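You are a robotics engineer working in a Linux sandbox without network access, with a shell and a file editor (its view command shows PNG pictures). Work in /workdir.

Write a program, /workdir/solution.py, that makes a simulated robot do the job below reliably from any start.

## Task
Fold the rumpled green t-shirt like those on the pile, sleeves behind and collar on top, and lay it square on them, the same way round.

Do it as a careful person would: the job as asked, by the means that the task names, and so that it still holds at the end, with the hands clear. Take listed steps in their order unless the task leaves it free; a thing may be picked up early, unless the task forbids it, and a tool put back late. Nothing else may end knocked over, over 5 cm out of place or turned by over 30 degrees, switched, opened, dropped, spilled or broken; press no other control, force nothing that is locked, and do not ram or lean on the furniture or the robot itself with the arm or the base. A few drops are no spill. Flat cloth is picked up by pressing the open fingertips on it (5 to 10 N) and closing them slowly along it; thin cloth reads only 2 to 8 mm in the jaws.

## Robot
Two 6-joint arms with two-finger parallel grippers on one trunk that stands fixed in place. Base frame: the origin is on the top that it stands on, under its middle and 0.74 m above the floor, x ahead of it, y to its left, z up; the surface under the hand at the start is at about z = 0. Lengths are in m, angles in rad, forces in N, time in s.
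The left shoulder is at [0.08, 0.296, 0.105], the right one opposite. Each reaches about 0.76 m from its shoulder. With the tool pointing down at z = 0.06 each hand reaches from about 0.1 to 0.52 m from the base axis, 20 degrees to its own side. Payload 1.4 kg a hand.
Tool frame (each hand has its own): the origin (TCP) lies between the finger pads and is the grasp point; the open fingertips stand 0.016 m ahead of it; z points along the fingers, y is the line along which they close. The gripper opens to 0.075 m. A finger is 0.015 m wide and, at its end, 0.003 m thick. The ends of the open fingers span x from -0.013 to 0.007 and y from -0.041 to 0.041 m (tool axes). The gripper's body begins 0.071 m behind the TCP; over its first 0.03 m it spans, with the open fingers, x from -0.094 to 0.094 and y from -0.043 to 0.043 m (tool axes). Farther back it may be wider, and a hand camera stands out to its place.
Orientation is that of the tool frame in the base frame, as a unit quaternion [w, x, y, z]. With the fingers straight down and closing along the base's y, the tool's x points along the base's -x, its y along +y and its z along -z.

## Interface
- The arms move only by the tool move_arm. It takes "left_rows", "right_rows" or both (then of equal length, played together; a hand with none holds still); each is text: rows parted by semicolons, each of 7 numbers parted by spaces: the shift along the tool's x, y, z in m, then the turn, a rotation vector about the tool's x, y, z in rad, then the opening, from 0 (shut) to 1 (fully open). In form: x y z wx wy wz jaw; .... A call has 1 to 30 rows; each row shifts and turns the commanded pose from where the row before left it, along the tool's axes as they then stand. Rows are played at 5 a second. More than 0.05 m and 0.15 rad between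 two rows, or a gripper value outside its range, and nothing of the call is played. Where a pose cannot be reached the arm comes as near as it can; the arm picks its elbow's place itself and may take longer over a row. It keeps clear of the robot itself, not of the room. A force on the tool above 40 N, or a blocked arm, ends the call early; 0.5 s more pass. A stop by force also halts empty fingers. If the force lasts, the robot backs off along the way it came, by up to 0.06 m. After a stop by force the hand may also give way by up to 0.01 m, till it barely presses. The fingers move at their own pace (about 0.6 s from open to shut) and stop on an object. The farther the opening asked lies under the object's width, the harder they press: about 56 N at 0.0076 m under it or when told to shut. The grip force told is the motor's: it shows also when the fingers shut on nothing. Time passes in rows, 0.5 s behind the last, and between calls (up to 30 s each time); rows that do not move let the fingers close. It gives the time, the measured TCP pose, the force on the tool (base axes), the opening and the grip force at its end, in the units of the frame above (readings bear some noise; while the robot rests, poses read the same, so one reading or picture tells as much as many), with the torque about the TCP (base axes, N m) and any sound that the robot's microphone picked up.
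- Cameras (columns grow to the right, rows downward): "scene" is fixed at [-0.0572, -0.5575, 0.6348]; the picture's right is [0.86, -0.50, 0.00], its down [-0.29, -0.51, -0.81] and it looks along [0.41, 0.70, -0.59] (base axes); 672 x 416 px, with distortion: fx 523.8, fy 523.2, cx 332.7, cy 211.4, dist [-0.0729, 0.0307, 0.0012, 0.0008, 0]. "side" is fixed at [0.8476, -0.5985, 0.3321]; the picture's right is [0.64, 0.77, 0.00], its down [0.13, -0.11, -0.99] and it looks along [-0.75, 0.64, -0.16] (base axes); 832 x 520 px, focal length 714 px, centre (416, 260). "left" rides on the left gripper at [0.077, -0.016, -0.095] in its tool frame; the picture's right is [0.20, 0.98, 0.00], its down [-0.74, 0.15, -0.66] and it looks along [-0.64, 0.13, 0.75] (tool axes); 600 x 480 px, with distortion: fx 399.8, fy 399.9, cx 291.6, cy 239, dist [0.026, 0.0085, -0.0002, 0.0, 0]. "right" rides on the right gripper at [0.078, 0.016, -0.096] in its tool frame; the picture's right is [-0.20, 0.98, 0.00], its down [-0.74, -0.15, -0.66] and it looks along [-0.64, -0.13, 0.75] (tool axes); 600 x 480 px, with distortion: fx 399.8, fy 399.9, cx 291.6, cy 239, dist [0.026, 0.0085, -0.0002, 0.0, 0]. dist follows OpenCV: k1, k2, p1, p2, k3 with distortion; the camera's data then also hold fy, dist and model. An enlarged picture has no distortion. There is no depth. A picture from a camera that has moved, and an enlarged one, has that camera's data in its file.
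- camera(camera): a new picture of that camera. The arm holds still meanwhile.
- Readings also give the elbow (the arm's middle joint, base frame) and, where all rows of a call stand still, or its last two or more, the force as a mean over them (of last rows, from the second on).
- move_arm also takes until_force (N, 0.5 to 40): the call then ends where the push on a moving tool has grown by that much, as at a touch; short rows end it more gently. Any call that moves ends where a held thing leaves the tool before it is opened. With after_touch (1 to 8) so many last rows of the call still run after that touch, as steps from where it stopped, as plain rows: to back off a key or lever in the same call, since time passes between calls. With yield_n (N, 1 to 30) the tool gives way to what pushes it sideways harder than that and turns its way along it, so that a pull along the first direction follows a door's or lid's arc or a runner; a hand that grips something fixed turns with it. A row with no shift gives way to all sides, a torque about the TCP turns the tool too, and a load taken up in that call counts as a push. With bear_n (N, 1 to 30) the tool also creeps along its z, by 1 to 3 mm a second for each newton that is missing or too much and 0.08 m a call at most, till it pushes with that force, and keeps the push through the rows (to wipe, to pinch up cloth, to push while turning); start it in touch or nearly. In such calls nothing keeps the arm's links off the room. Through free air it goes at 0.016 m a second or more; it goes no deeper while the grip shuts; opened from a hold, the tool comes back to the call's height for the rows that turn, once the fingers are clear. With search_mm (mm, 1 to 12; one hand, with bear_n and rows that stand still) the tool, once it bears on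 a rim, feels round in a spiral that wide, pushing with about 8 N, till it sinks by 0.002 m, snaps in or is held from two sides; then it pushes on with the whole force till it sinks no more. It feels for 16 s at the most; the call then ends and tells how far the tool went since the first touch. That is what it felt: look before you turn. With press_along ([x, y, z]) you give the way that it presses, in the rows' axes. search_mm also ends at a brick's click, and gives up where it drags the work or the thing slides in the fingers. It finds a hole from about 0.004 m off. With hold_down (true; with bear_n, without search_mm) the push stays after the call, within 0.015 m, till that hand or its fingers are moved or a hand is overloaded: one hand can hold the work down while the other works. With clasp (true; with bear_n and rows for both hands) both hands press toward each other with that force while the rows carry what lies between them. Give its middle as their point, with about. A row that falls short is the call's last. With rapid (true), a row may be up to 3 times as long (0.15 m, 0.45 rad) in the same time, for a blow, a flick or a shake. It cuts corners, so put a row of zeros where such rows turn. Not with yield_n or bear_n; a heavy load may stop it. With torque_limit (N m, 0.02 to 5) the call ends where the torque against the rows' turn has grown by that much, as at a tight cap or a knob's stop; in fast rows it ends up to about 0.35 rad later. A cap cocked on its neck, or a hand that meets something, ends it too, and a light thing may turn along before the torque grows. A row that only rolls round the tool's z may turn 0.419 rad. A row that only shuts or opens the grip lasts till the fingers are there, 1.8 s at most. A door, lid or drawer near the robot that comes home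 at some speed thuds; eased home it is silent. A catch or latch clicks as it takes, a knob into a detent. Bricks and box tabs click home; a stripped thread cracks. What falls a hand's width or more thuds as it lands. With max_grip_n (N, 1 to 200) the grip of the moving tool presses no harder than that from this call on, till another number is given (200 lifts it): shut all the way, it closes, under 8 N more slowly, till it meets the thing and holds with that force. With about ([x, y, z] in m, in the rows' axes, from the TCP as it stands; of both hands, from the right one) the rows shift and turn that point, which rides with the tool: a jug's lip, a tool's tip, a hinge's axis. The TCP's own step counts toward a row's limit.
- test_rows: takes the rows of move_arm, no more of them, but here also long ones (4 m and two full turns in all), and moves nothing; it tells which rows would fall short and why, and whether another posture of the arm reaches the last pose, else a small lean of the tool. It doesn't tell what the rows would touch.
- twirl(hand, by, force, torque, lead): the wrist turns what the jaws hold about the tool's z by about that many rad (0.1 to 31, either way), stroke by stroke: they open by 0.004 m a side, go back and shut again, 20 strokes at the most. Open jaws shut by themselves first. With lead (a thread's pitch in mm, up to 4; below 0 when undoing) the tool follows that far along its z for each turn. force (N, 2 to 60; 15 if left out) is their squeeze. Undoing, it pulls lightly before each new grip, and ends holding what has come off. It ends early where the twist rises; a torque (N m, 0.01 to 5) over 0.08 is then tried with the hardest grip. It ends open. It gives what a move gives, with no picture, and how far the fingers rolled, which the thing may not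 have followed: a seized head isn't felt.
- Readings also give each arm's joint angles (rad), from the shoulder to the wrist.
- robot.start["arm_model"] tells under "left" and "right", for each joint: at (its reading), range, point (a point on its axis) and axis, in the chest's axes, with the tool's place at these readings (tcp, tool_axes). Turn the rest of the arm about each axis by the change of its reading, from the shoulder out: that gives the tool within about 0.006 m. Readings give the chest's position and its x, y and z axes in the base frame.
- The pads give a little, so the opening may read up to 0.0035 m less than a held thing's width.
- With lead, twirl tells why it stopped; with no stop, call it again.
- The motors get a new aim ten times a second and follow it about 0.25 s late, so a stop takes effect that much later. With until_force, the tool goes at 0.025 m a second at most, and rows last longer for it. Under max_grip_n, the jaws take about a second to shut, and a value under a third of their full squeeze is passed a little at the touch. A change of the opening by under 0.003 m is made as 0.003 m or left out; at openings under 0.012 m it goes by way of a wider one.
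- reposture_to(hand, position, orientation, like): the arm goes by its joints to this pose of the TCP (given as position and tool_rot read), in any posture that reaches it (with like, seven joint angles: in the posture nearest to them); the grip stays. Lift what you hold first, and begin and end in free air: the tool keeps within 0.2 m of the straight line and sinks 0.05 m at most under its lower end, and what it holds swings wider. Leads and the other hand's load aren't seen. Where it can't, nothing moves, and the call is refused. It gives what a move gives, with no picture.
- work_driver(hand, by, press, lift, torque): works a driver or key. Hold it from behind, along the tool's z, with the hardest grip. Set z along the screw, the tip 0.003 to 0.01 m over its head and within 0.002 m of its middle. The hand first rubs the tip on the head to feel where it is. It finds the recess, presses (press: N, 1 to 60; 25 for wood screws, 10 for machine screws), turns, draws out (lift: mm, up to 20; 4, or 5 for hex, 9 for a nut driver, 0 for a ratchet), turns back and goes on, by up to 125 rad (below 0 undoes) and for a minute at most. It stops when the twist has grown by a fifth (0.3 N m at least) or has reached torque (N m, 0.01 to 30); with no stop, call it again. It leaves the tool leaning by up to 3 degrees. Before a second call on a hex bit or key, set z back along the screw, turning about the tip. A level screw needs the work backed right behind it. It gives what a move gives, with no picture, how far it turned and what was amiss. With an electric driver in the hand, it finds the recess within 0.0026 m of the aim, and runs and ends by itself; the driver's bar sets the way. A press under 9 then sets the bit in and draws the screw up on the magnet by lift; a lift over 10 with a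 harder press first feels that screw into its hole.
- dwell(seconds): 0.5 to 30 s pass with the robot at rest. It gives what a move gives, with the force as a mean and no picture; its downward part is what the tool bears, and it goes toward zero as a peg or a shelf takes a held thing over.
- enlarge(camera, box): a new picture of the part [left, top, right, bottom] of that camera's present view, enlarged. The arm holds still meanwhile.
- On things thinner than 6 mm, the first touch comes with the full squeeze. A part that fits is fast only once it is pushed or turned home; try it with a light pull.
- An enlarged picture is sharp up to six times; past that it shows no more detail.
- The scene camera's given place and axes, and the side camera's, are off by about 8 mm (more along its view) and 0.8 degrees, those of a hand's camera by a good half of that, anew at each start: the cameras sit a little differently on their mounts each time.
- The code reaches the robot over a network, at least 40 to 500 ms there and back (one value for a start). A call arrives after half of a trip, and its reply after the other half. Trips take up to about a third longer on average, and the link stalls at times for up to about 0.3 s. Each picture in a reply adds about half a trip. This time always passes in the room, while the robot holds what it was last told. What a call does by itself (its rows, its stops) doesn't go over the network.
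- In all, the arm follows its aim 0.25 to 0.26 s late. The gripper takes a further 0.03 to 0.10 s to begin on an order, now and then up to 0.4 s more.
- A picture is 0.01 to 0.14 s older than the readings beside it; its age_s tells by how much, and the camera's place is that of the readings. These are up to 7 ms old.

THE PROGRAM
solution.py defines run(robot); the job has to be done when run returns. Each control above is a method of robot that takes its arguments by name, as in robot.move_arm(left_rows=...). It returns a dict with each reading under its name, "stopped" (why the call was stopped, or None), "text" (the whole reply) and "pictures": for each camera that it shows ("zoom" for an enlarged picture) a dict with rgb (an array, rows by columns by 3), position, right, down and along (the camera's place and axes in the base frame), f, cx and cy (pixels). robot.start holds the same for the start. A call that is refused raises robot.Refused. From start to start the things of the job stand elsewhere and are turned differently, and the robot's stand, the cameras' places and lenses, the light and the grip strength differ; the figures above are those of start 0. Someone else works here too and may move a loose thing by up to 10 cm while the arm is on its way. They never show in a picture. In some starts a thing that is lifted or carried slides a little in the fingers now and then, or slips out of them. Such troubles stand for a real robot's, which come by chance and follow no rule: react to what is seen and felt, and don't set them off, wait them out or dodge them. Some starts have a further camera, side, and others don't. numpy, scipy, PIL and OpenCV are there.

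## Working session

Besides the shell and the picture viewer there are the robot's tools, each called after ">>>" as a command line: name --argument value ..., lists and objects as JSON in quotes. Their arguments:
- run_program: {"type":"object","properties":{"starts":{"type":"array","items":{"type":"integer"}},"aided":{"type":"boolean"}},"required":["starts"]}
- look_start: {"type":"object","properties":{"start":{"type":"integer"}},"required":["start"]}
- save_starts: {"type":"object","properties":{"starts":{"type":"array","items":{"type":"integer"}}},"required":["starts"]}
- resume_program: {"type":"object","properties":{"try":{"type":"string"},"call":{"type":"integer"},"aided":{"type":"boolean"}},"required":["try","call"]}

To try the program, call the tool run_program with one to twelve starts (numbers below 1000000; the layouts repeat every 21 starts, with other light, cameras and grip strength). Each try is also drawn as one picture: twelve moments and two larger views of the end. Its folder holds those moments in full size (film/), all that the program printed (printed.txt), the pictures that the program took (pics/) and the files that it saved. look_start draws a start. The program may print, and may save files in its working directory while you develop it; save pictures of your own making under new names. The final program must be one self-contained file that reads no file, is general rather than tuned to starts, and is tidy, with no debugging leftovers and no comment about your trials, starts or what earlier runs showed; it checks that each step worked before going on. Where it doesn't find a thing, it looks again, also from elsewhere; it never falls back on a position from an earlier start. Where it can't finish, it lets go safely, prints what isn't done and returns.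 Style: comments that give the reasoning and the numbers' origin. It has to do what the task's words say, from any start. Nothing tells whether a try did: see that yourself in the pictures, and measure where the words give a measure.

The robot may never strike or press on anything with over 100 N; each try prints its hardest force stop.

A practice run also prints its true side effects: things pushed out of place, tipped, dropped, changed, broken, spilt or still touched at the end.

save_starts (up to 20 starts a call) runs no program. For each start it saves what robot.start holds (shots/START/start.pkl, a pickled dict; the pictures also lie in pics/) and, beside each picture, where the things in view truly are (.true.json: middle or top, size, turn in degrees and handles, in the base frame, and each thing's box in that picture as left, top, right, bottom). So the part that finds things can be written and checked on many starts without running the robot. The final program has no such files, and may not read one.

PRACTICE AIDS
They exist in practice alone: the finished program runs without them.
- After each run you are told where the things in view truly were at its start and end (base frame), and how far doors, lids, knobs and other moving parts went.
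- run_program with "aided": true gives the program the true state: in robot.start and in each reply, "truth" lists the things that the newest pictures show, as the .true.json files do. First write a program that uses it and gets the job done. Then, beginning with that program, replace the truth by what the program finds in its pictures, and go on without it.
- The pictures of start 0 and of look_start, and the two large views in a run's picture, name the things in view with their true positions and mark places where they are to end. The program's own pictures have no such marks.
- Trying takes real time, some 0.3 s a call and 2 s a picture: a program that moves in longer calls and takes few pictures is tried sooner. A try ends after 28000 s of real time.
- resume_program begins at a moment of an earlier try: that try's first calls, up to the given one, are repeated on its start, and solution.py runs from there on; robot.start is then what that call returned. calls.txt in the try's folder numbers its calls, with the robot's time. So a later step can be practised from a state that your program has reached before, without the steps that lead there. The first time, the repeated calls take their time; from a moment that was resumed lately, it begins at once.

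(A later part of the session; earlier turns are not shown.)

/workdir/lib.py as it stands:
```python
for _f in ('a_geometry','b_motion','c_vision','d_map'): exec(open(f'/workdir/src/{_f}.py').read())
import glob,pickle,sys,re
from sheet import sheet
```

```bash
cd /workdir && cat src/e_job.py src/f_steps.py src/x15.py src/x19.py; cat opt.py t17.py mock.py t16.py mk.sh maps.py
```

```text
# ---------------------------------------------------------------- the job

PARK = vec(-0.3, -0.6, 1.6, 1.4, 1.4, 0.6)
HIGH = vec(0.22, -0.4, 1.42, 1.44, 0.85, 1.95)
NEAR = vec(0.1, -0.8, 1.75, 1.44, 0.8, 1.9)
FAR = vec(0.35, -0.1, 1.15, 1.44, 0.95, 1.9)
ACROSS = vec(1.2, 0.1, 1.25, 1.44, 2.3, -1.95)
SLANT = vec(0.8, -0.4, 1.76, 1.45, 1.2, 0.6)
LOW_VIEWS = [((0.3, 0.17, 0.135), -90, 0), ((0.22, 0.05, 0.135), -10, 0), ((0.33, 0.1, 0.09), -100, 10)]
HALF = [(0, 0), (-0.009, 0.007), (-0.040, 0.0975), (-0.097, 0.203), (-0.186, 0.154), (-0.175, 0.118)]
OTHER = {"left": "right", "right": "left"}


def overhead(arm, point):
    """The posture that holds the camera 0.4 m above a point, with a free view straight down."""
    out = (point - arm.foot)[:2]
    aside = np.arcsin(min(0.128 / np.linalg.norm(out), 0.8))
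    shoulder = np.arcsin(np.clip((np.linalg.norm(out) * np.cos(aside) - 0.34) / 0.264, -0.7, 0.6))
    return vec(np.radians(heading(out)) * arm.axes[0, 2] - aside, shoulder, 1.31 - shoulder, 1.45, 1.15, 1.95)


def rectangle(points):
    """The least rectangle round the points: its frame, with the length ahead, and its size."""
    centre, size, angle = cv2.minAreaRect(points[:, :2].astype(np.float32))
    return Frame(centre, angle + 90 * (size[1] > size[0])), max(size), min(size)


class Job:
    def __init__(self, robot):
        self.hands = Hands(robot)

    def survey(self):
        H = self.hands
        shots = {h: [] for h in HANDS}
        H.swing({h: PARK for h in HANDS})
        for h in HANDS:
            for posture in (NEAR, HIGH, SLANT, ACROSS):
                H.swing({h: posture})
                shots[h].append(H.picture(h))
            for (x, y, z), yaw, lean in LOW_VIEWS:
                H.swing_to({h: (vec(x, SIDE[h] * y, z), tool(SIDE[h] * yaw, lean, SIDE[h] * yaw))})
                shots[h].append(H.picture(h))
            H.swing({h: PARK})
            H.arms[h].in_picture = own_hand([picture for _, picture in shots[h]])
        views = [View(H.arms[h], *shot) for h in HANDS for shot in shots[h]]
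        confirmed = calibrate(views)
        log("confirmed", confirmed.round(2), [np.degrees(a.offset).round(1) for a in H.arms.values()])
        return views

    def look(self, left=(NEAR, FAR), right=(NEAR, FAR)):
        H = self.hands
        H.jaw = {h: 1.0 for h in HANDS}
        views = []
        for h, postures in (("right", right), ("left", left)):
            for k, posture in enumerate(postures):
                H.swing({h: posture, OTHER[h]: PARK} if k == 0 else {h: posture})
                views.append(H.view(h))
        return views

    def pinch(self, grips, opening):
        """grips: {hand: (point, axes)}"""
        H = self.hands
        H.jaw.update({h: opening / FULL_GAP for h in grips})
        above = {h: (p * [1, 1, 0] + (p[2] + 0.016) * UP, axes) for h, (p, axes) in grips.items()}
        H.move(above)
        H.settle(above)
        for h in grips:
            H.press(h, 8)
        log('   pinch miss', {h: ((H.pose(h)[0] - grips[h][0]) * 1e3).round() for h in grips})
        try:
            H.grip(grips, 0)
        except Trouble:
            H.grip(grips, 0)
        return {h: H.gap(h) for h in grips}

    def find_pile(self, guess):
        H = self.hands
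        for _ in range(2):
            H.swing({"right": overhead(H.arms["right"], guess), "left": PARK})
            m = Map([H.view("right")], 0.038)
            piece = min(m.pieces(), key=lambda p: np.linalg.norm(m.points[p].mean(0) - guess))
            frame, length, width = rectangle(m.points[piece])
            off = np.linalg.norm((frame.origin - guess)[:2])
            guess = frame.origin
            if off < 0.025:
                break
        inner = ndimage.binary_erosion(piece, iterations=4)
        light = m.rgb[..., 0].astype(float)
        printed = inner & (light > 1.8 * np.median(light[inner]))
        if frame.local(m.points[printed])[:, 0].mean() > 0:
            frame.yaw += 180
        frame.yaw = wrap(frame.yaw)
        log('pile', frame.origin, frame.yaw, length, width, off)
        draw(H, m, 'pile', [frame(0.1)], [[frame(a * length / 2, b * width / 2) for a, b in ((1, 1), (1, -1), (-1, -1), (-1, 1), (1, 1))]])
        return frame, length, width

def upr(H,h,tip,yaw,lean=0): return tip, tool(yaw,lean,heading(tip-H.arms[h].foot))

def shoulders(m):
    shirt = m.pieces()[0]; c = m.contour(shirt); mid = m.points[shirt].mean(0)
    L, el = match(c, HALF)
    R, er = match(c, [(s, -t) for s, t in HALF[::-1]])
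    log('shoulders', L.origin, L.yaw, el, R.origin, R.yaw, er)
    return L, R
def half_point(F, side, t):
    u = t - 0.050
    s = np.interp(u, [p[1] for p in HALF[:4]], [p[0] for p in HALF[:4]])
    return F(s - 0.022, side * (u - 0.010))
def hang_lay(J, L, R, t=0.14, opening=0.03, extra=0.0, psi=78):
    H = J.hands
    G = {'left': half_point(L, 1, t), 'right': half_point(R, -1, t)}
    a = heading(G['left'] - G['right']) - 90
    grips = {h: (G[h], tool(a - SIDE[h] * 45, 15, a - SIDE[h] * 45)) for h in HANDS}
    H.swing_to({h: (p + 0.09 * UP, ax) for h, (p, ax) in grips.items()})
    g = J.pinch(grips, opening)
    hw = t - 0.012 + extra
    def W(x, y, z, a, rel=45):
        return {h: upr(H, h, vec(x, y, z) + SIDE[h] * hw * along(a + 90), np.clip(a - SIDE[h] * rel, -90, 120 if h == 'right' else 5), 15) for h in HANDS}
    m = ((G['left'] + G['right']) / 2 + vec(0.33, 0, 0)) / 2
    H.move({h: (G[h] + 0.08 * UP, grips[h][1]) for h in HANDS}, W(m[0], m[1], 0.28, a / 2), W(0.36, -0.03, 0.46, 20), pace=0.045)
    st = vec(0.30, -0.17, 0); d = along(psi)
    H.move(W(0.32, -0.13, 0.45, 55), W(*st[:2], 0.44, psi), W(*st[:2], 0.40, psi), pace=0.03)
    H.move(*[W(*(st + d * 0.38 * f)[:2], 0.40 - 0.385 * f, psi) for f in (0.25, 0.5, 0.75, 1)], pace=0.035)
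    H.grip(HANDS, 0.5)
    H.move({h: upr(H, h, H.pose(h)[0] + 0.09 * UP - (h == 'right') * 0.03 * along(50), psi - SIDE[h] * 45, 15) for h in HANDS})
    return g
def flat_frame(m):
    c = m.contour(m.pieces()[0])
    F, e = match(c, [(0.16, .16), (0, .16), (0, -.16), (0.16, -.16)], lambda f: abs(wrap(f.yaw - 76)) < 40)
    P = F.local(np.c_[c.real, c.imag, 0 * c.real])
    top = P[np.abs(P[:, 1] - 0.094) < 0.004, 0].max()
    log('flat', F.origin, F.yaw, e, top)
    return F, top
def zdrape(J, F, top, zrev=0.2, pull=0.018, w=0.03, S=Frame((0.365, 0.03), 86), lean=38, stretch=0.004):
    H = J.hands
    G = {'left': F(top - 0.016, 0.094), 'right': F(0.016, 0.094)}
    span = np.linalg.norm(G['left'] - G['right']) + stretch
    yaw = {'left': -180, 'right': 0}
    grips = {h: (G[h], tool(F.yaw + yaw[h])) for h in HANDS}
    H.swing_to({h: (p + 0.10 * UP, ax) for h, (p, ax) in grips.items()})
    g = J.pinch(grips, w)
    def W(t, z, pit):
        return {h: (S(SIDE[h] * span / 2, t, z), tool(S.yaw + yaw[h], pit, S.yaw - 90)) for h in HANDS}
    tp = 0.345; t0 = -0.094 + (tp - zrev)
    H.move({h: (G[h] + 0.05 * UP, grips[h][1]) for h in HANDS}, W(t0, 0.2, 20), W(t0 - 0.01, 0.38, 50), W(t0, 0.37, 50), pace=0.04)
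    te = 0.094 - w / 2 + pull
    H.move(W(t0, tp, 45), W(-0.094, zrev, 25), pace=0.02)
    H.move(W((te - 0.094) / 2, zrev * 0.6, 25), W(te, 0.012, lean), pace=0.02)
    H.grip(HANDS, 0.25)
    back = {h: (H.pose(h)[0] - 0.035 * H.pose(h)[1][:, 2], H.pose(h)[1]) for h in HANDS}
    H.move(back, {h: (p + vec(0.03, 0, 0.09), tool(S.yaw + yaw[h], 10, S.yaw - 90)) for h, (p, _) in back.items()}, pace=0.025)
    return g
def strip_frame(m):
    c = m.contour(m.pieces()[0]); P = np.c_[c.real, c.imag, 0 * c.real]
    F, L, W = rectangle(P)
    if np.sin(np.radians(F.yaw)) < 0: F.yaw += 180
    F.yaw = wrap(F.yaw); Q = F.local(P)
    prof = [(Q[np.abs(Q[:, 0] - s) < 0.005, 1].min(), Q[np.abs(Q[:, 0] - s) < 0.005, 1].max()) for s in np.linspace(-0.17, 0.17, 7)]
    say('strip', round(L, 3), round(W, 3), round(F.yaw), [round((b - a) * 1e3) for a, b in prof])
    return Frame(F(L / 2, np.mean(prof[3])), F.yaw), prof[3][1] - prof[3][0]

def upr(H,h,tip,yaw,lean=0): return tip, tool(yaw,lean,heading(tip-H.arms[h].foot))

def shoulders(m):
    shirt = m.pieces()[0]; c = m.contour(shirt); mid = m.points[shirt].mean(0)
    L, el = match(c, HALF)
    R, er = match(c, [(s, -t) for s, t in HALF[::-1]])
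    log('shoulders', L.origin, L.yaw, el, R.origin, R.yaw, er)
    return L, R
def half_point(F, side, t):
    u = t - 0.050
    s = np.interp(u, [p[1] for p in HALF[:4]], [p[0] for p in HALF[:4]])
    return F(s - 0.022, side * (u - 0.010))
def hang_lay(J, L, R, t=0.14, opening=0.03, extra=0.0, psi=78):
    H = J.hands
    G = {'left': half_point(L, 1, t), 'right': half_point(R, -1, t)}
    a = heading(G['left'] - G['right']) - 90
    grips = {h: (G[h], tool(a - SIDE[h] * 45, 15, a - SIDE[h] * 45)) for h in HANDS}
    H.swing_to({h: (p + 0.09 * UP, ax) for h, (p, ax) in grips.items()})
    g = J.pinch(grips, opening)
    hw = t - 0.012 + extra
    def W(x, y, z, a, rel=45):
        return {h: upr(H, h, vec(x, y, z) + SIDE[h] * hw * along(a + 90), np.clip(a - SIDE[h] * rel, -90, 120 if h == 'right' else 5), 15) for h in HANDS}
    m = ((G['left'] + G['right']) / 2 + vec(0.33, 0, 0)) / 2
    H.move({h: (G[h] + 0.08 * UP, grips[h][1]) for h in HANDS}, W(m[0], m[1], 0.28, a / 2), W(0.36, -0.03, 0.46, 20), pace=0.045)
    st = vec(0.30, -0.17, 0); d = along(psi)
    H.move(W(0.32, -0.13, 0.45, 55), W(*st[:2], 0.44, psi), W(*st[:2], 0.40, psi), pace=0.03)
    H.move(*[W(*(st + d * 0.38 * f)[:2], 0.40 - 0.385 * f, psi) for f in (0.25, 0.5, 0.75, 1)], pace=0.035)
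    H.grip(HANDS, 0.5)
    H.move({h: upr(H, h, H.pose(h)[0] + 0.09 * UP - (h == 'right') * 0.03 * along(50), psi - SIDE[h] * 45, 15) for h in HANDS})
    return g
def flat_frame(m):
    c = m.contour(m.pieces()[0])
    F, e = match(c, [(0.16, .16), (0, .16), (0, -.16), (0.16, -.16)], lambda f: abs(wrap(f.yaw - 76)) < 40)
    P = F.local(np.c_[c.real, c.imag, 0 * c.real])
    top = P[np.abs(P[:, 1] - 0.094) < 0.004, 0].max()
    log('flat', F.origin, F.yaw, e, top)
    return F, top
def zdrape(J, F, top, zrev=0.2, pull=0.018, w=0.03, S=Frame((0.365, 0.03), 86), lean=38, stretch=0.004):
    H = J.hands
    G = {'left': F(top - 0.016, 0.094), 'right': F(0.016, 0.094)}
    span = np.linalg.norm(G['left'] - G['right']) + stretch
    yaw = {'left': -180, 'right': 0}
    grips = {h: (G[h], tool(F.yaw + yaw[h])) for h in HANDS}
    H.swing_to({h: (p + 0.10 * UP, ax) for h, (p, ax) in grips.items()})
    g = J.pinch(grips, w)
    def W(t, z, pit):
        return {h: (S(SIDE[h] * span / 2, t, z), tool(S.yaw + yaw[h], pit, S.yaw - 90)) for h in HANDS}
    tp = 0.345; t0 = -0.094 + (tp - zrev)
    H.move({h: (G[h] + 0.05 * UP, grips[h][1]) for h in HANDS}, W(t0, 0.2, 20), W(t0 - 0.01, 0.38, 50), W(t0, 0.37, 50), pace=0.04)
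    te = 0.094 - w / 2 + pull
    H.move(W(t0, tp, 45), W(-0.094, zrev, 25), pace=0.02)
    H.move(W((te - 0.094) / 2, zrev * 0.6, 25), W(te, 0.012, lean), pace=0.02)
    H.grip(HANDS, 0.25)
    back = {h: (H.pose(h)[0] - 0.035 * H.pose(h)[1][:, 2], H.pose(h)[1]) for h in HANDS}
    H.move(back, {h: (p + vec(0.03, 0, 0.09), tool(S.yaw + yaw[h], 10, S.yaw - 90)) for h, (p, _) in back.items()}, pace=0.025)
    return g
def strip_frame(m):
    c = m.contour(m.pieces()[0]); P = np.c_[c.real, c.imag, 0 * c.real]
    F, L, W = rectangle(P)
    if np.sin(np.radians(F.yaw)) < 0: F.yaw += 180
    F.yaw = wrap(F.yaw); Q = F.local(P)
    prof = [(Q[np.abs(Q[:, 0] - s) < 0.005, 1].min(), Q[np.abs(Q[:, 0] - s) < 0.005, 1].max()) for s in np.linspace(-0.17, 0.17, 7)]
    say('strip', round(L, 3), round(W, 3), round(F.yaw), [round((b - a) * 1e3) for a, b in prof])
    return Frame(F(L / 2, np.mean(prof[3])), F.yaw), prof[3][1] - prof[3][0]
def pull_in(H, p, limit):
    out = (p - H.arms['left'].foot) * [1, 1, 0]; r = np.linalg.norm(out)
    return -out / r * max(0, r - limit)
def two_hand(J, S, width, pile, w=0.03, L=0.222, inset=0.016, mode='a'):
    H = J.hands; hw = width / 2 - inset
    G = {h: S(-L, SIDE[h] * hw) for h in HANDS}
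    skew = {'left': -20, 'right': 30}; lean = {'left': 35, 'right': 0}
    def ax(h, a, ln=None): return tool(a - 90 + skew[h], lean[h] if ln is None else ln, a - 90 + skew[h])
    grips = {h: (G[h], ax(h, S.yaw)) for h in HANDS}
    H.swing_to({'left': (G['left'] + 0.08 * UP + 0.04 * along(S.yaw + 90), grips['left'][1]), 'right': (G['right'] + 0.08 * UP, grips['right'][1])})
    g = J.pinch(grips, w)
    Lh = L - w / 2; hw += 0.002
    def W(c, z, a): return {h: (c * [1, 1, 0] + SIDE[h] * hw * along(a + 90) + z * UP, ax(h, a)) for h in HANDS}
    a = pile.yaw; goal = pile(-0.114 + w / 2); end = goal.copy()
    lf, rf = H.arms['left'].foot, H.arms['right'].foot
    for _ in range(40):
        end += pull_in(H, end + hw * along(a + 90), 0.70)
        way = end + hw * along(a + 90) - lf
        if np.cross(rf - lf, way / np.linalg.norm(way))[2] > 0.115: break
        end += 0.005 * along(a)
    begin = end + (Lh + 0.01) * along(a); begin += pull_in(H, begin + hw * along(a + 90), 0.745)
    b = heading(begin - end)
    say('residual', ((goal - end) * 1e3).round(), 'turn', round(b - a))
    H.move(W(S(-L), Lh + 0.03, S.yaw), pace=0.025)
    snap(H, 'scene', 'half')
    H.move(W((S(-L) + begin) / 2, Lh + 0.075, (S.yaw + b) / 2), W(begin, Lh + 0.065, b), pace=0.025)
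    H.move(W(begin, Lh + 0.045, b), pace=0.025)
    snap(H, 'scene side', 'over')
    H.move(W((begin + end) / 2, 0.042 + Lh * 0.56, b), W(end, 0.06, b), pace=0.02)
    snap(H, 'scene', 'laid')
    def away(hs):
        H.grip(hs, 0.25)
        H.move({h: (H.pose(h)[0] - 0.004 * along(a) + 0.04 * UP, H.pose(h)[1]) for h in hs}, {h: (H.pose(h)[0] + 0.015 * along(a) + 0.08 * UP, H.pose(h)[1]) for h in hs}, pace=0.025)
    def left_off():
        p, R = H.pose('left'); H.move({'left': (p + 0.2 * along(85) + 0.08 * UP, R)}); H.swing({'left': PARK})
    def drag(p0, p1, yaw):
        R = tool(yaw); H.swing_to({'right': (p0 * [1, 1, 0] + 0.13 * UP, R)}); J.pinch({'right': (p0 * [1, 1, 0] + 0.05 * UP, R)}, w)
        H.move({'right': (p0 * [1, 1, 0] + 0.062 * UP, R)}, {'right': (p1 * [1, 1, 0] + 0.06 * UP, R)}, pace=0.012); away(['right'])
    if np.linalg.norm(goal - end) < 0.015:
        away(HANDS); left_off()
    elif mode == 'a':
        away(['left']); left_off()
        H.move({'right': W(goal, 0.06, a)['right']}, pace=0.012); away(['right'])
        final(J, pile, 'mid')
    else:
        away(HANDS); left_off(); final(J, pile, 'mid')
        drag(end + 0.01 * along(b), goal + 0.01 * along(a), a - 90)
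    return g
def final(J, pile, tag='end'):
    H = J.hands; H.jaw['right'] = 1.0
    H.swing({'right': overhead(H.arms['right'], pile.origin + 0.04 * along(heading(pile.origin - H.arms['right'].foot)))}); v = H.view('right')
    if v: draw(H, Map([v], 0.052), tag + 'end', [], [[pile(a * .1145, b * .0945) for a, b in ((1, 1), (1, -1), (-1, -1), (-1, 1), (1, 1))]])
def run(robot):
    robot = Spy(robot); J = Job(robot); H = robot.H = J.hands; k = which_start(robot)
    views = J.survey(); m = Map(views)
    L, R = shoulders(m)
    pc = m.pieces()[1]; pile, _, _ = J.find_pile(m.points[pc].mean(0))
    H.swing({'right': PARK})
    g = hang_lay(J, L, R, extra=0.003)
    m = Map(J.look()); F, top = flat_frame(m); draw(H, m, 'flat', [F(top - 0.016, 0.094), F(0.016, 0.094)])
    say(g, robot.tl[-22:])
    g = zdrape(J, F, top)
    m = Map(J.look()); S, width = strip_frame(m); draw(H, m, 'strip', [S(-0.225)])
    say(g, robot.tl[-22:])
    save_state(J, S=S, width=width, pile=pile)
    g = two_hand(J, S, width, pile, mode='ab'[k in (17, 23, 10)])
    final(J, pile); H.swing({'right': PARK + vec(1.0, 0, 0, 0, 0, 0)}); snap(H, 'scene side', 'end'); say(g, robot.tl)
def across(S, s, hw, z):
    y = S(s)[1]
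    f = lambda *v: np.interp(-y, [-0.03, 0.12, 0.28], v)
    return {'left': (S(s, hw, z), tool(f(-15, 5, 5), f(30, 33, 45), f(-25, -36, -90))), 'right': (S(s, -hw, z), tool(f(25, 15, 11), f(22, 32, 28), f(50, 100, 92)))}
def across_low(S, s, hw, z):
    y = S(s)[1]
    f = lambda *v: np.interp(-y, [-0.03, 0.1], v)
    return {'left': (S(s, hw, z), tool(f(-15, -10), f(30, 30), f(-25, -20))), 'right': (S(s, -hw, z), tool(f(25, 25), f(22, 25), f(50, 105)))}
def tuck(J, S, s, hw, path, w=0.03, pace=0.025, stretch=0.002):
    H = J.hands
    grips = across_low(S, s, hw, 0)
    H.swing_to({'left': (grips['left'][0] + 0.08 * UP + 0.02 * along(S.yaw + 90), grips['left'][1]), 'right': (grips['right'][0] + 0.08 * UP, grips['right'][1])})
    g = J.pinch(grips, w)
    H.move({k: (H.pose(k)[0] + 0.03 * UP, grips[k][1]) for k in HANDS})
    H.move(*[across(S, s - x, hw + stretch, z) for x, z in path[:2]], pace=pace); snap(H, 'side left right', 'mid')
    H.move(*[across(S, s - x, hw + stretch, z) for x, z in path[2:]], pace=pace)
    H.grip(HANDS, 0.4)
    H.move({k: (H.pose(k)[0] - 0.004 * along(S.yaw) + 0.04 * UP, H.pose(k)[1]) for k in HANDS}, across(S, s - path[-1][0] + 0.05, hw + 0.01, 0.11), pace=0.025)
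    snap(H, 'side', 'mid')
    return g
def inspect(J, P, tag='end', z=0.02):
    H = J.hands; H.jaw['right'] = 1.0; vs = []
    out = along(heading(P.origin - H.arms['right'].foot))
    for d in (0.05 * out + 0.05 * np.cross(UP, out), 0.05 * out - 0.05 * np.cross(UP, out)):
        H.swing({'right': overhead(H.arms['right'], P.origin + d), 'left': PARK}); vs.append(H.view('right'))
    if vs[0]:
        cv2.imwrite(f'p_{H.robot.n:03d}_raw{tag}.jpg', vs[0].rgb[..., ::-1])
        draw(H, Map(vs, z), tag, [], [[P(a * .1145, b * .0945) for a, b in ((1, 1), (1, -1), (-1, -1), (-1, 1), (1, 1))]])
def run(robot):
    J, kw, v = resume_state(robot); H = J.hands
    try:
        S = kw['S']; L = 0.228; e = L - v['w'] / 2
        g = tuck(J, S, -L, kw['width'] / 2 - v['inset'], [(-0.01, 0.15), (-0.02, e + 0.01), (0.09, 0.13), (e - 0.015, 0.025)], w=v['w'])
        m = Map(J.look(right=()), 0.015); c = m.contour(m.pieces()[0]); Q = S.local(np.c_[c.real, c.imag, 0 * c.real]); draw(H, m, 'pack')
        s1 = Q[:, 0].max(); t = Q[np.abs(Q[:, 0] - (s1 - 0.05)) < 0.005, 1]
        kw = dict(P=Frame(S(s1, (t.min() + t.max()) / 2), S.yaw), width=np.ptp(t), pile=kw['pile']); say(g, kw['width'], H.robot.tl); save_state(J, **kw)
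    except Trouble as e: say('TROUBLE', e)
"""offline: best tool orientations for two fingertip places"""
exec(open('/workdir/mock.py').read())
from scipy.optimize import minimize
J=fresh(True); H=J.hands
def clr(q,walls=()):
    (a,na),(b,nb)=[spheres(H.arms[h],x) for h,x in zip(HANDS,q)]
    D=np.linalg.norm(a[:,None,:3]-b[None,:,:3],axis=2)-a[:,3:]-b[:,3]
    fa=np.array([n=='finger' for n in na]); D[fa]+=0.03; D[:,fa]+=0.03
    c=np.r_[a,b]; n=na+nb; mv=np.array([x not in('base','finger') for x in n])
    T=c[mv,2]-c[mv,3]+0.03
    lo=np.array([m in('base','upper') for m in na]); hi=np.array([m in('motor','body','cam','finger') for m in na])
    Sf=[(np.linalg.norm(x[lo][:,None,:3]-x[hi][None,:,:3],axis=2)-x[lo][:,3:]-x[hi][:,3]).min()+0.02 for x in (a,b)]
    W=[(d-c[:,:2]@along(w)[:2]-c[:,3]).min()+0.02 for w,d in walls]
    i,j=np.unravel_index(D.argmin(),D.shape)
    return D,T,Sf,W,na[i]+'/'+nb[j]

from scipy.optimize import least_squares
def describe(h,q):
    p,R=H.arms[h].pose(q); z=R[:,2]; lean=np.degrees(np.arccos(-z[2])); to=heading(z)
    D=turn(-np.radians(lean)*along(to-90))@R
    return p+TIP*z,heading(-D[:,0]),lean,to
def best(pl,pr,yl,yr,maxlean=60,maxskew=45,walls=(),x0=None,want=0.07,tilt=90):
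    def f(x):
        r=[]
        for h,q,p,y in (('left',x[:6],pl,yl),('right',x[6:],pr,yr)):
            tip,yaw,lean,to=describe(h,q); sk=wrap(yaw-y); R=H.arms[h].pose(q)[1]
            r+=[*(20*(tip-p)),sk*2e-4,lean*2e-4,max(0,abs(sk)-maxskew)*.02,max(0,lean-maxlean)*.02,max(0,np.degrees(np.arcsin(abs(R[2,1])))-tilt)*.02]
        D,T,Sf,W,_=clr((x[:6],x[6:]),walls); al=np.r_[D.min(0),D.min(1),T,Sf,W]
        return np.r_[r,np.maximum(0,want-al)**2*30]
    lo=np.r_[H.arms['left'].low,H.arms['right'].low]; hi=np.r_[H.arms['left'].high,H.arms['right'].high]
    st=[np.concatenate([H.arms[h].solve(p,tool(y),H.guess(h,p,tool(y))) for h,p,y in (('left',pl,yl),('right',pr,yr))])]+([x0] if x0 is not None else [])
    x=min((least_squares(f,np.clip(s,lo+1e-3,hi-1e-3),bounds=(lo,hi),max_nfev=60) for s in st),key=lambda r:r.cost).x
    D,T,Sf,W,nm=clr((x[:6],x[6:]),walls)
    def d(h,q,p): tip,yaw,lean,to=describe(h,q); return f"yaw {yaw:4.0f} lean {lean:2.0f} to {to:4.0f} e{np.linalg.norm(tip-p)*1e3:.0f}"
    return x,f"L {d('left',x[:6],pl)} | R {d('right',x[6:],pr)} | arms {D.min():.3f} {nm} table {T.min()-.03:.3f} self {min(Sf)-.02:.3f} {np.round(np.array(W)-.02,3) if W else ''}"
exec(open('/workdir/opt.py').read())
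WL=((45,.57),(135,.39),(0,.62))
S=Frame((0.385,0.03),88)
def go(name,pts,**kw):
    print(name); x=None
    for pl,pr,yl,yr,ml in pts:
        x,s=best(pl,pr,yl,yr,ml,x0=x,walls=WL,tilt=8 if ml==30 else 90,**kw); print('  ',(pl*1e3).round(),(pr*1e3).round(),s)
go('drape',[(S(.19,t,z),S(-.19,t,z),-92,88,85) for t,z in ((.1,.2),(.1,.36),(.17,.33),(.185,.27),(.05,.15),(-.085,.015))])
go('side',[(S(.13,.19,0),S(-.195,.145,0),0,0,30),(S(.13,.09,.09),S(-.195,.094,.05),0,0,60),(S(.13,0,.02),S(-.195,.04,.015),0,0,60)])
for yl,yr in ((-92,88),(-92,-92),(0,0)):
  go('collar',[(S(s,-.078,z),S(s,.078,z),yl,yr,ml) for s,z,ml in ((.185,0,30),(0,.15,60),(-.2,.03,60),(-.18,.01,30))])
"""kinematic stand-in for the robot: reports elbow angle, IK errors and clearances per call"""
import pickle, numpy as np, os
os.makedirs('/tmp/mock',exist_ok=True); os.chdir('/tmp/mock')
G={}; exec(open('/workdir/solution.py').read(),G); globals().update({k:v for k,v in G.items() if not k.startswith('__')})
S0=pickle.load(open('/workdir/shots/2/start.pkl','rb'))
def spheres(arm,q):
    p,R,P,A=arm.chain(q); S=[];N=[]
    def add(c,r,n): S.append([*c,r]); N.append(n)
    add(arm.foot+[0,0,.04],.045,'base'); add(P[1],.05,'base')
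    for f in np.linspace(.15,.85,6): add(P[1]+(P[2]-P[1])*f,.035,'upper')
    add(P[2],.055,'elbow')
    for f in np.linspace(.15,.85,6): add(P[2]+(P[3]-P[2])*f,.033,'fore')
    add(P[3],.04,'w1'); hub=p-R[:,2]*0.171; d=P[4]-hub; d/=np.linalg.norm(d); add(hub+d*0.085,.04,'w2'); add(hub+d*0.04,.04,'w2')
    for z in(-.19,-.15,-.11): add(p+R[:,2]*z,.036,'motor')
    for x in(-.075,-.04,.04,.075):
        for y in(-.025,.025): add(p+R@[x,y,-.085],.02,'body')
    add(p+R@[.105,0,-.125],.025,'cam'); add(p+R@[0,0,-.035],.02,'finger')
    return np.array(S),N
MAST=np.array([[0,0,0.03,.055]]+[[*(vec(0,0,.08)+(vec(-.057,-.557,.66)-vec(0,0,.08))*f*0),.02] for f in np.linspace(0,1,2)]+[[-0.02*z,0,z,.025] for z in np.linspace(.1,.8,15)])
class Mock:
    class Refused(Exception): pass
    def __init__(s,quiet=False):
        s.start=dict(S0); s.arms={h:Arm(S0['arm_model'][h],vec(0,0,.1049)) for h in HANDS}
        for a in s.arms.values(): a.low=a.low-0.05; a.high=a.high+0.05; a.low[2]=0.25; a.within_reach=lambda t,x:x
        s.q={h:np.array(S0[h+'_joint angles'])[Arm.MOVING] for h in HANDS}; s.cmd={h:s.arms[h].pose(s.q[h]) for h in HANDS}; s.jaw={h:1 for h in HANDS}; s.n=0; s.t=0; s.quiet=quiet; s.worst={}
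        s.start=dict(S0,**s.read())
    def read(s):
        L=dict(stopped=None,text='',clock=round(s.t,1))
        for h in HANDS:
            p,R,P,A=s.arms[h].chain(s.q[h]); x,y,z,w=Rotation.from_matrix(R).as_quat()
            L.update({h+'_position':p,h+'_tool_rot':[w,x,y,z],h+'_joint angles':np.insert(s.q[h],2,0),h+'_finger_gap':max(s.jaw[h]*.075,.0025),h+'_wrist_force':[0,0,8],h+'_grasp_force':0,h+'_elbow':P[2]})
        return L
    def move_arm(s,**kw):
        rows={h:np.array([[float(x) for x in r.split()] for r in kw[h+'_rows'].split(';')]) for h in HANDS if h+'_rows' in kw}; s.n+=1
        W={}
        def rec(k,v,tag=''):
            if k not in W or v<W[k][0]: W[k]=(v,tag)
        for i in range(len(next(iter(rows.values())))):
            for h in rows:
                r=rows[h][i]; assert np.linalg.norm(r[:3])<=.05*(3 if kw.get('rapid') else 1) and np.linalg.norm(r[3:6])<=.15*(3 if kw.get('rapid') else 1) and 0<=r[6]<=1,r
                p,R=s.cmd[h]; s.cmd[h]=p,R=p+R@r[:3],R@turn(r[3:6]); s.jaw[h]=r[6]
                if 'bear_n' in kw: s.cmd[h]=p,R=p-UP*(p+TIP*R[:,2])[2]+UP*.004,R
                q=s.arms[h].solve(p+TIP*R[:,2],R,s.q[h]); rec('jump',-np.abs(q-s.q[h]).max(),h[0]); s.q[h]=q; pp,RR=s.arms[h].pose(q)
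                rec('ik',-np.linalg.norm(pp-p)-0.1*np.linalg.norm(rotvec(RR.T@R)),h[0]); rec('elbow',q[2],h[0])
            (a,na),(b,nb)=[spheres(s.arms[h],s.q[h]) for h in HANDS]
            D=np.linalg.norm(a[:,None,:3]-b[None,:,:3],axis=2)-a[:,3:]-b[:,3]; i,j=np.unravel_index(D.argmin(),D.shape); rec('arms',D.min(),na[i]+'/'+nb[j])
            c=np.r_[a,b]; n=['l'+x for x in na]+['r'+x for x in nb]; mv=np.array(['base' not in x for x in n])
            for k,d in dict(w45=0.57-c[:,:2]@along(45)[:2]-c[:,3],s45=0.40-c[:,:2]@along(135)[:2]-c[:,3],w0=0.62-c[:,0]-c[:,3],s0=0.47-c[:,1]-c[:,3],table=np.where(mv,c[:,2]-c[:,3],1),mast=(np.linalg.norm(c[:,None,:3]-MAST[None,:,:3],axis=2)-c[:,3:]-MAST[:,3]).min(1)).items(): rec(k,d.min(),n[d.argmin()])
            for hh,(x,nx) in zip('lr',((a,na),(b,nb))):
                lo=np.array([m in('base','upper') for m in nx]); hi=np.array([m in('motor','body','cam','finger') for m in nx])
                rec('self',(np.linalg.norm(x[lo][:,None,:3]-x[hi][None,:,:3],axis=2)-x[lo][:,3:]-x[hi][:,3]).min(),hh)
            s.t+=.2
        s.t+=.7; lim=dict(jump=-.4,ik=-.003,elbow=.6,arms=.03,w45=.025,s45=.025,w0=.025,s0=.025,table=.01,mast=.025,self=.02)
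        bad=[f'{k} {v:.3f} {t}' for k,(v,t) in W.items() if v<lim[k]]
        for k,v in W.items(): s.worst[k]=min(s.worst.get(k,(9,'')),v)
        if bad and not s.quiet: print(s.n,{h[0]:(s.cmd[h][0]*1e3).round().astype(int).tolist() for h in rows},bad)
        return s.read()
    def camera(s,camera): return {'pictures':{camera:S0['pictures'][camera if camera!='side' else 'scene']}}
    def dwell(s,seconds): return s.read()
def fresh(quiet=False):
    r=Spy(Mock(quiet)); J=Job(r); r.H=J.hands; return J
G['snap']=lambda *a:None
exec(open('/workdir/mock.py').read())
J=fresh(); H=J.hands; H.swing({h:PARK for h in HANDS}); H.view=lambda h:None
D=pickle.load(open('/workdir/runs/015_start9/state_81.pkl','rb'))['kw']; S=Frame(*D['S'][1:])
J.look(); tuck(J,S,-.228,.075,[(-0.01, 0.15), (-0.02, 0.225), (0.09, 0.14), (0.195, 0.025)]); J.look(right=()); print('second')
G['resume_state']=lambda r:(J,dict(P=Frame((0.37,0.05),86),width=.22),json.load(open('/workdir/variants.json'))['all']); G['Map']=lambda *a:0; G['draw']=lambda *a:0; run(0)
#!/bin/bash
cd /workdir; cat src/a_geometry.py src/b_motion.py src/c_vision.py src/d_map.py src/dev.py src/e_job.py "$@" > solution.py; python -m py_compile solution.py
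"""maps.py RUN tags(comma) cols w : cropped maps / photos, per start"""
from lib import *
runs=sorted([r for x in sys.argv[1].split(',') for r in glob.glob(f'runs/{x}*')],key=lambda r:(r[5:8],int(re.findall(r'start(\d+)',r)[0])))
ims=[];lab=[]
for r in runs:
    for tag in sys.argv[2].split(','):
        for f in sorted(glob.glob(f'{r}/{tag[0]}_*{tag[1:]}.jpg')):
            im=cv2.imread(f)
            if tag[0]=='m':
                g=(im[...,1].astype(int)-im[...,2]>12).astype(np.uint8); g=cv2.morphologyEx(g,cv2.MORPH_OPEN,np.ones((7,7)))
                n,l,st,c=cv2.connectedComponentsWithStats(g); k=1+st[1:,4].argmax() if n>1 else 0
                h=180 if re.search('end|pile|pack',tag) else 290; cx,cy=int(st[k,0]+st[k,2]/2),int(st[k,1]+st[k,3]/2)
                im=cv2.getRectSubPix(im,(2*h,int(2*h*(0.55 if 'strip' in tag and len(sys.argv)>5 else 1))),(cx,cy))
            ims.append(im); lab.append(r[5:].replace('start','s')+' '+f.split('/')[-1][6:-4])
sheet(ims,'v/a.png',int(sys.argv[3]),int(sys.argv[4]),lab); print(len(ims))
```

View /workdir/start0/pics/000_scene.png

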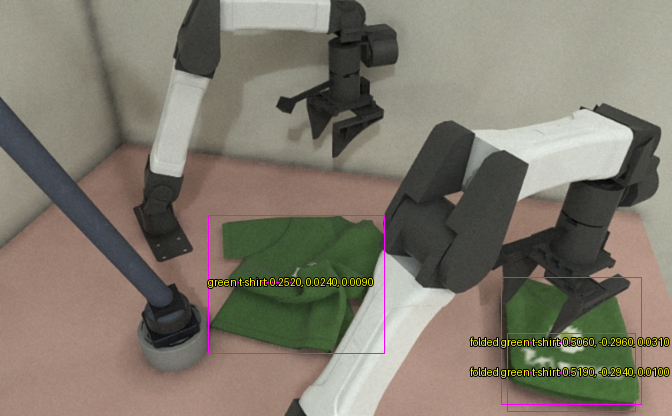

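```bash
cd /workdir && sed -i 's/np.arccos(-z\[2\])/np.arccos(np.clip(-z[2],-1,1))/' opt.py && sed -i 's/np.arcsin(abs(R\[2,1\]))/np.arcsin(min(1,abs(R[2,1])))/' opt.py && time python t17.py 2>&1 | tail -40
```

```text
drape
   [292. 223. 200.] [ 278. -156.  200.] L yaw  -92 lean 13 to  -20 e0 | R yaw   88 lean 12 to   34 e0 | arms 0.183 w2/w2 table 0.109 self 0.125 [0.117 0.135 0.287]
   [292. 223. 360.] [ 278. -156.  360.] L yaw  -94 lean 45 to  -23 e0 | R yaw   90 lean 45 to   36 e0 | arms 0.267 body/body table 0.107 self 0.147 [0.134 0.089 0.341]
   [222. 226. 330.] [ 208. -154.  330.] L yaw  -83 lean 50 to  -43 e0 | R yaw   89 lean 44 to   49 e0 | arms 0.312 body/body table 0.102 self 0.109 [0.167 0.043 0.406]
   [207. 226. 270.] [ 193. -153.  270.] L yaw  -79 lean 47 to  -50 e0 | R yaw   88 lean 33 to   52 e0 | arms 0.304 body/body table 0.099 self 0.093 [0.174 0.042 0.413]
   [342. 222. 150.] [ 328. -158.  150.] L yaw  -92 lean  1 to  -17 e0 | R yaw   88 lean  2 to   26 e0 | arms 0.155 w2/w2 table 0.109 self 0.144 [0.071 0.175 0.198]
   [477. 217.  15.] [ 463. -163.   15.] L yaw  -84 lean 26 to   50 e0 | R yaw   88 lean  1 to   21 e0 | arms 0.105 w2/w2 table 0.056 self 0.188 [0.044 0.175 0.075]
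side
   [200. 167.   0.] [ 233. -160.    0.] L yaw    2 lean  3 to  120 e0 | R yaw   -0 lean  0 to   50 e0 | arms 0.192 w2/w2 table 0.077 self 0.046 [0.221 0.175 0.265]
   [300. 163.  90.] [ 284. -162.   50.] L yaw   -0 lean  0 to  -24 e0 | R yaw   -0 lean  0 to   37 e0 | arms 0.211 w2/w2 table 0.109 self 0.092 [0.152 0.175 0.197]
   [390. 160.  20.] [ 338. -163.   15.] L yaw   -0 lean  0 to  -29 e0 | R yaw    0 lean  0 to   38 e0 | arms 0.218 w2/w2 table 0.096 self 0.113 [0.091 0.175 0.107]
collar
   [469. 212.   0.] [314. 218.   0.] L yaw  -57 lean 16 to  -58 e0 | R yaw   64 lean 31 to   48 e0 | arms 0.040 fore/w2 table 0.026 self 0.194 [0.023 0.175 0.071]
   [463.  27. 150.] [307.  33. 150.] L yaw  -92 lean 30 to  -81 e0 | R yaw   89 lean 32 to   67 e0 | arms 0.066 fore/w2 table 0.101 self 0.183 [0.088 0.175 0.096]
   [ 456. -173.   30.] [ 300. -167.   30.] L yaw  -93 lean 38 to  -77 e0 | R yaw   91 lean 23 to   33 e0 | arms 0.066 fore/w2 table 0.042 self 0.104 [0.232 0.175 0.126]
   [ 457. -153.   10.] [ 301. -147.   10.] L yaw  -77 lean 31 to  -61 e0 | R yaw   66 lean 30 to   50 e0 | arms 0.058 w1/w2 table 0.036 self 0.071 [0.259 0.175 0.133]
collar
   [469. 212.   0.] [314. 218.   0.] L yaw  -62 lean 15 to  -81 e0 | R yaw  -56 lean 16 to   84 e1 | arms 0.039 body/w2 table 0.057 self 0.194 [0.008 0.175 0.051]
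   [463.  27. 150.] [307.  33. 150.] L yaw  -90 lean 29 to  -75 e0 | R yaw  -68 lean 30 to   55 e0 | arms 0.065 body/w2 table 0.102 self 0.198 [0.097 0.175 0.104]
   [ 456. -173.   30.] [ 300. -167.   30.] L yaw  -93 lean 36 to  -71 e0 | R yaw  -90 lean 17 to   26 e0 | arms 0.066 body/w2 table 0.046 self 0.106 [0.239 0.175 0.131]
   [ 457. -153.   10.] [ 301. -147.   10.] L yaw  -74 lean 31 to  -58 e0 | R yaw  -84 lean 30 to   80 e0 | arms 0.061 motor/body table 0.036 self 0.135 [0.265 0.175 0.132]
collar
   [469. 212.   0.] [314. 218.   0.] L yaw  -45 lean 24 to  -52 e0 | R yaw   29 lean 31 to   45 e0 | arms 0.040 fore/w2 table 0.026 self 0.196 [0.016 0.175 0.086]
   [463.  27. 150.] [307.  33. 150.] L yaw  -21 lean 37 to  -80 e0 | R yaw  -14 lean 29 to   50 e0 | arms 0.065 body/body table 0.100 self 0.116 [0.086 0.175 0.06 ]
   [ 456. -173.   30.] [ 300. -167.   30.] L yaw  -18 lean 42 to  -80 e0 | R yaw  -13 lean 27 to   56 e0 | arms 0.065 body/body table 0.047 self 0.062 [0.232 0.175 0.076]
   [ 457. -153.   10.] [ 301. -147.   10.] L yaw  -38 lean 31 to  -53 e0 | R yaw   26 lean 30 to   26 e0 | arms 0.054 motor/body table 0.035 self 0.034 [0.266 0.175 0.106]
real	0m23.948s
user	0m23.428s
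sys	0m0.129s
```

```bash
cd /workdir && python maps.py 015 mflat,mstrip 6 300 && ls runs/015_start9 && cat shots/0/pics/000_scene.true.json | head -120
```

```text
16
calls.txt
film
film.png
log.txt
m_035_pile.jpg
m_059_flat.jpg
m_081_strip.jpg
p_092_scene_half.jpg
p_095_scene_over.jpg
p_096_side_over.jpg
p_098_scene_laid.jpg
pics
printed.txt
solution.py
state_81.pkl
{"time_s": 0.0, "things": [{"name": "green t-shirt", "centre": [0.252, 0.024, 0.009], "corners": [[0.168, 0.248, 0.003], [0.054, 0.009, 0.002], [0.397, -0.131, 0.003], [0.426, 0.103, 0.007]], "top_z": 0.051, "own_corners": [[0.054, 0.009, 0.002], [0.245, -0.136, 0.002], [0.403, -0.12, 0.002], [0.18, 0.248, 0.003]], "lies_open": 0.64, "neck": [0.404, 0.105, 0.002], "box": [208, 215, 384, 353]}, {"name": "folded green t-shirt", "centre": [0.506, -0.296, 0.031], "size": [0.189, 0.229, 0.021], "yaw": -44.0, "tilt": 0, "foot_top_z": [0.021, 0.042], "box": [501, 277, 641, 404]}, {"name": "folded green t-shirt", "centre": [0.519, -0.294, 0.01], "size": [0.189, 0.229, 0.021], "yaw": -46.0, "tilt": 0, "foot_top_z": [-0.002, 0.022], "box": [507, 333, 635, 411]}]}
```

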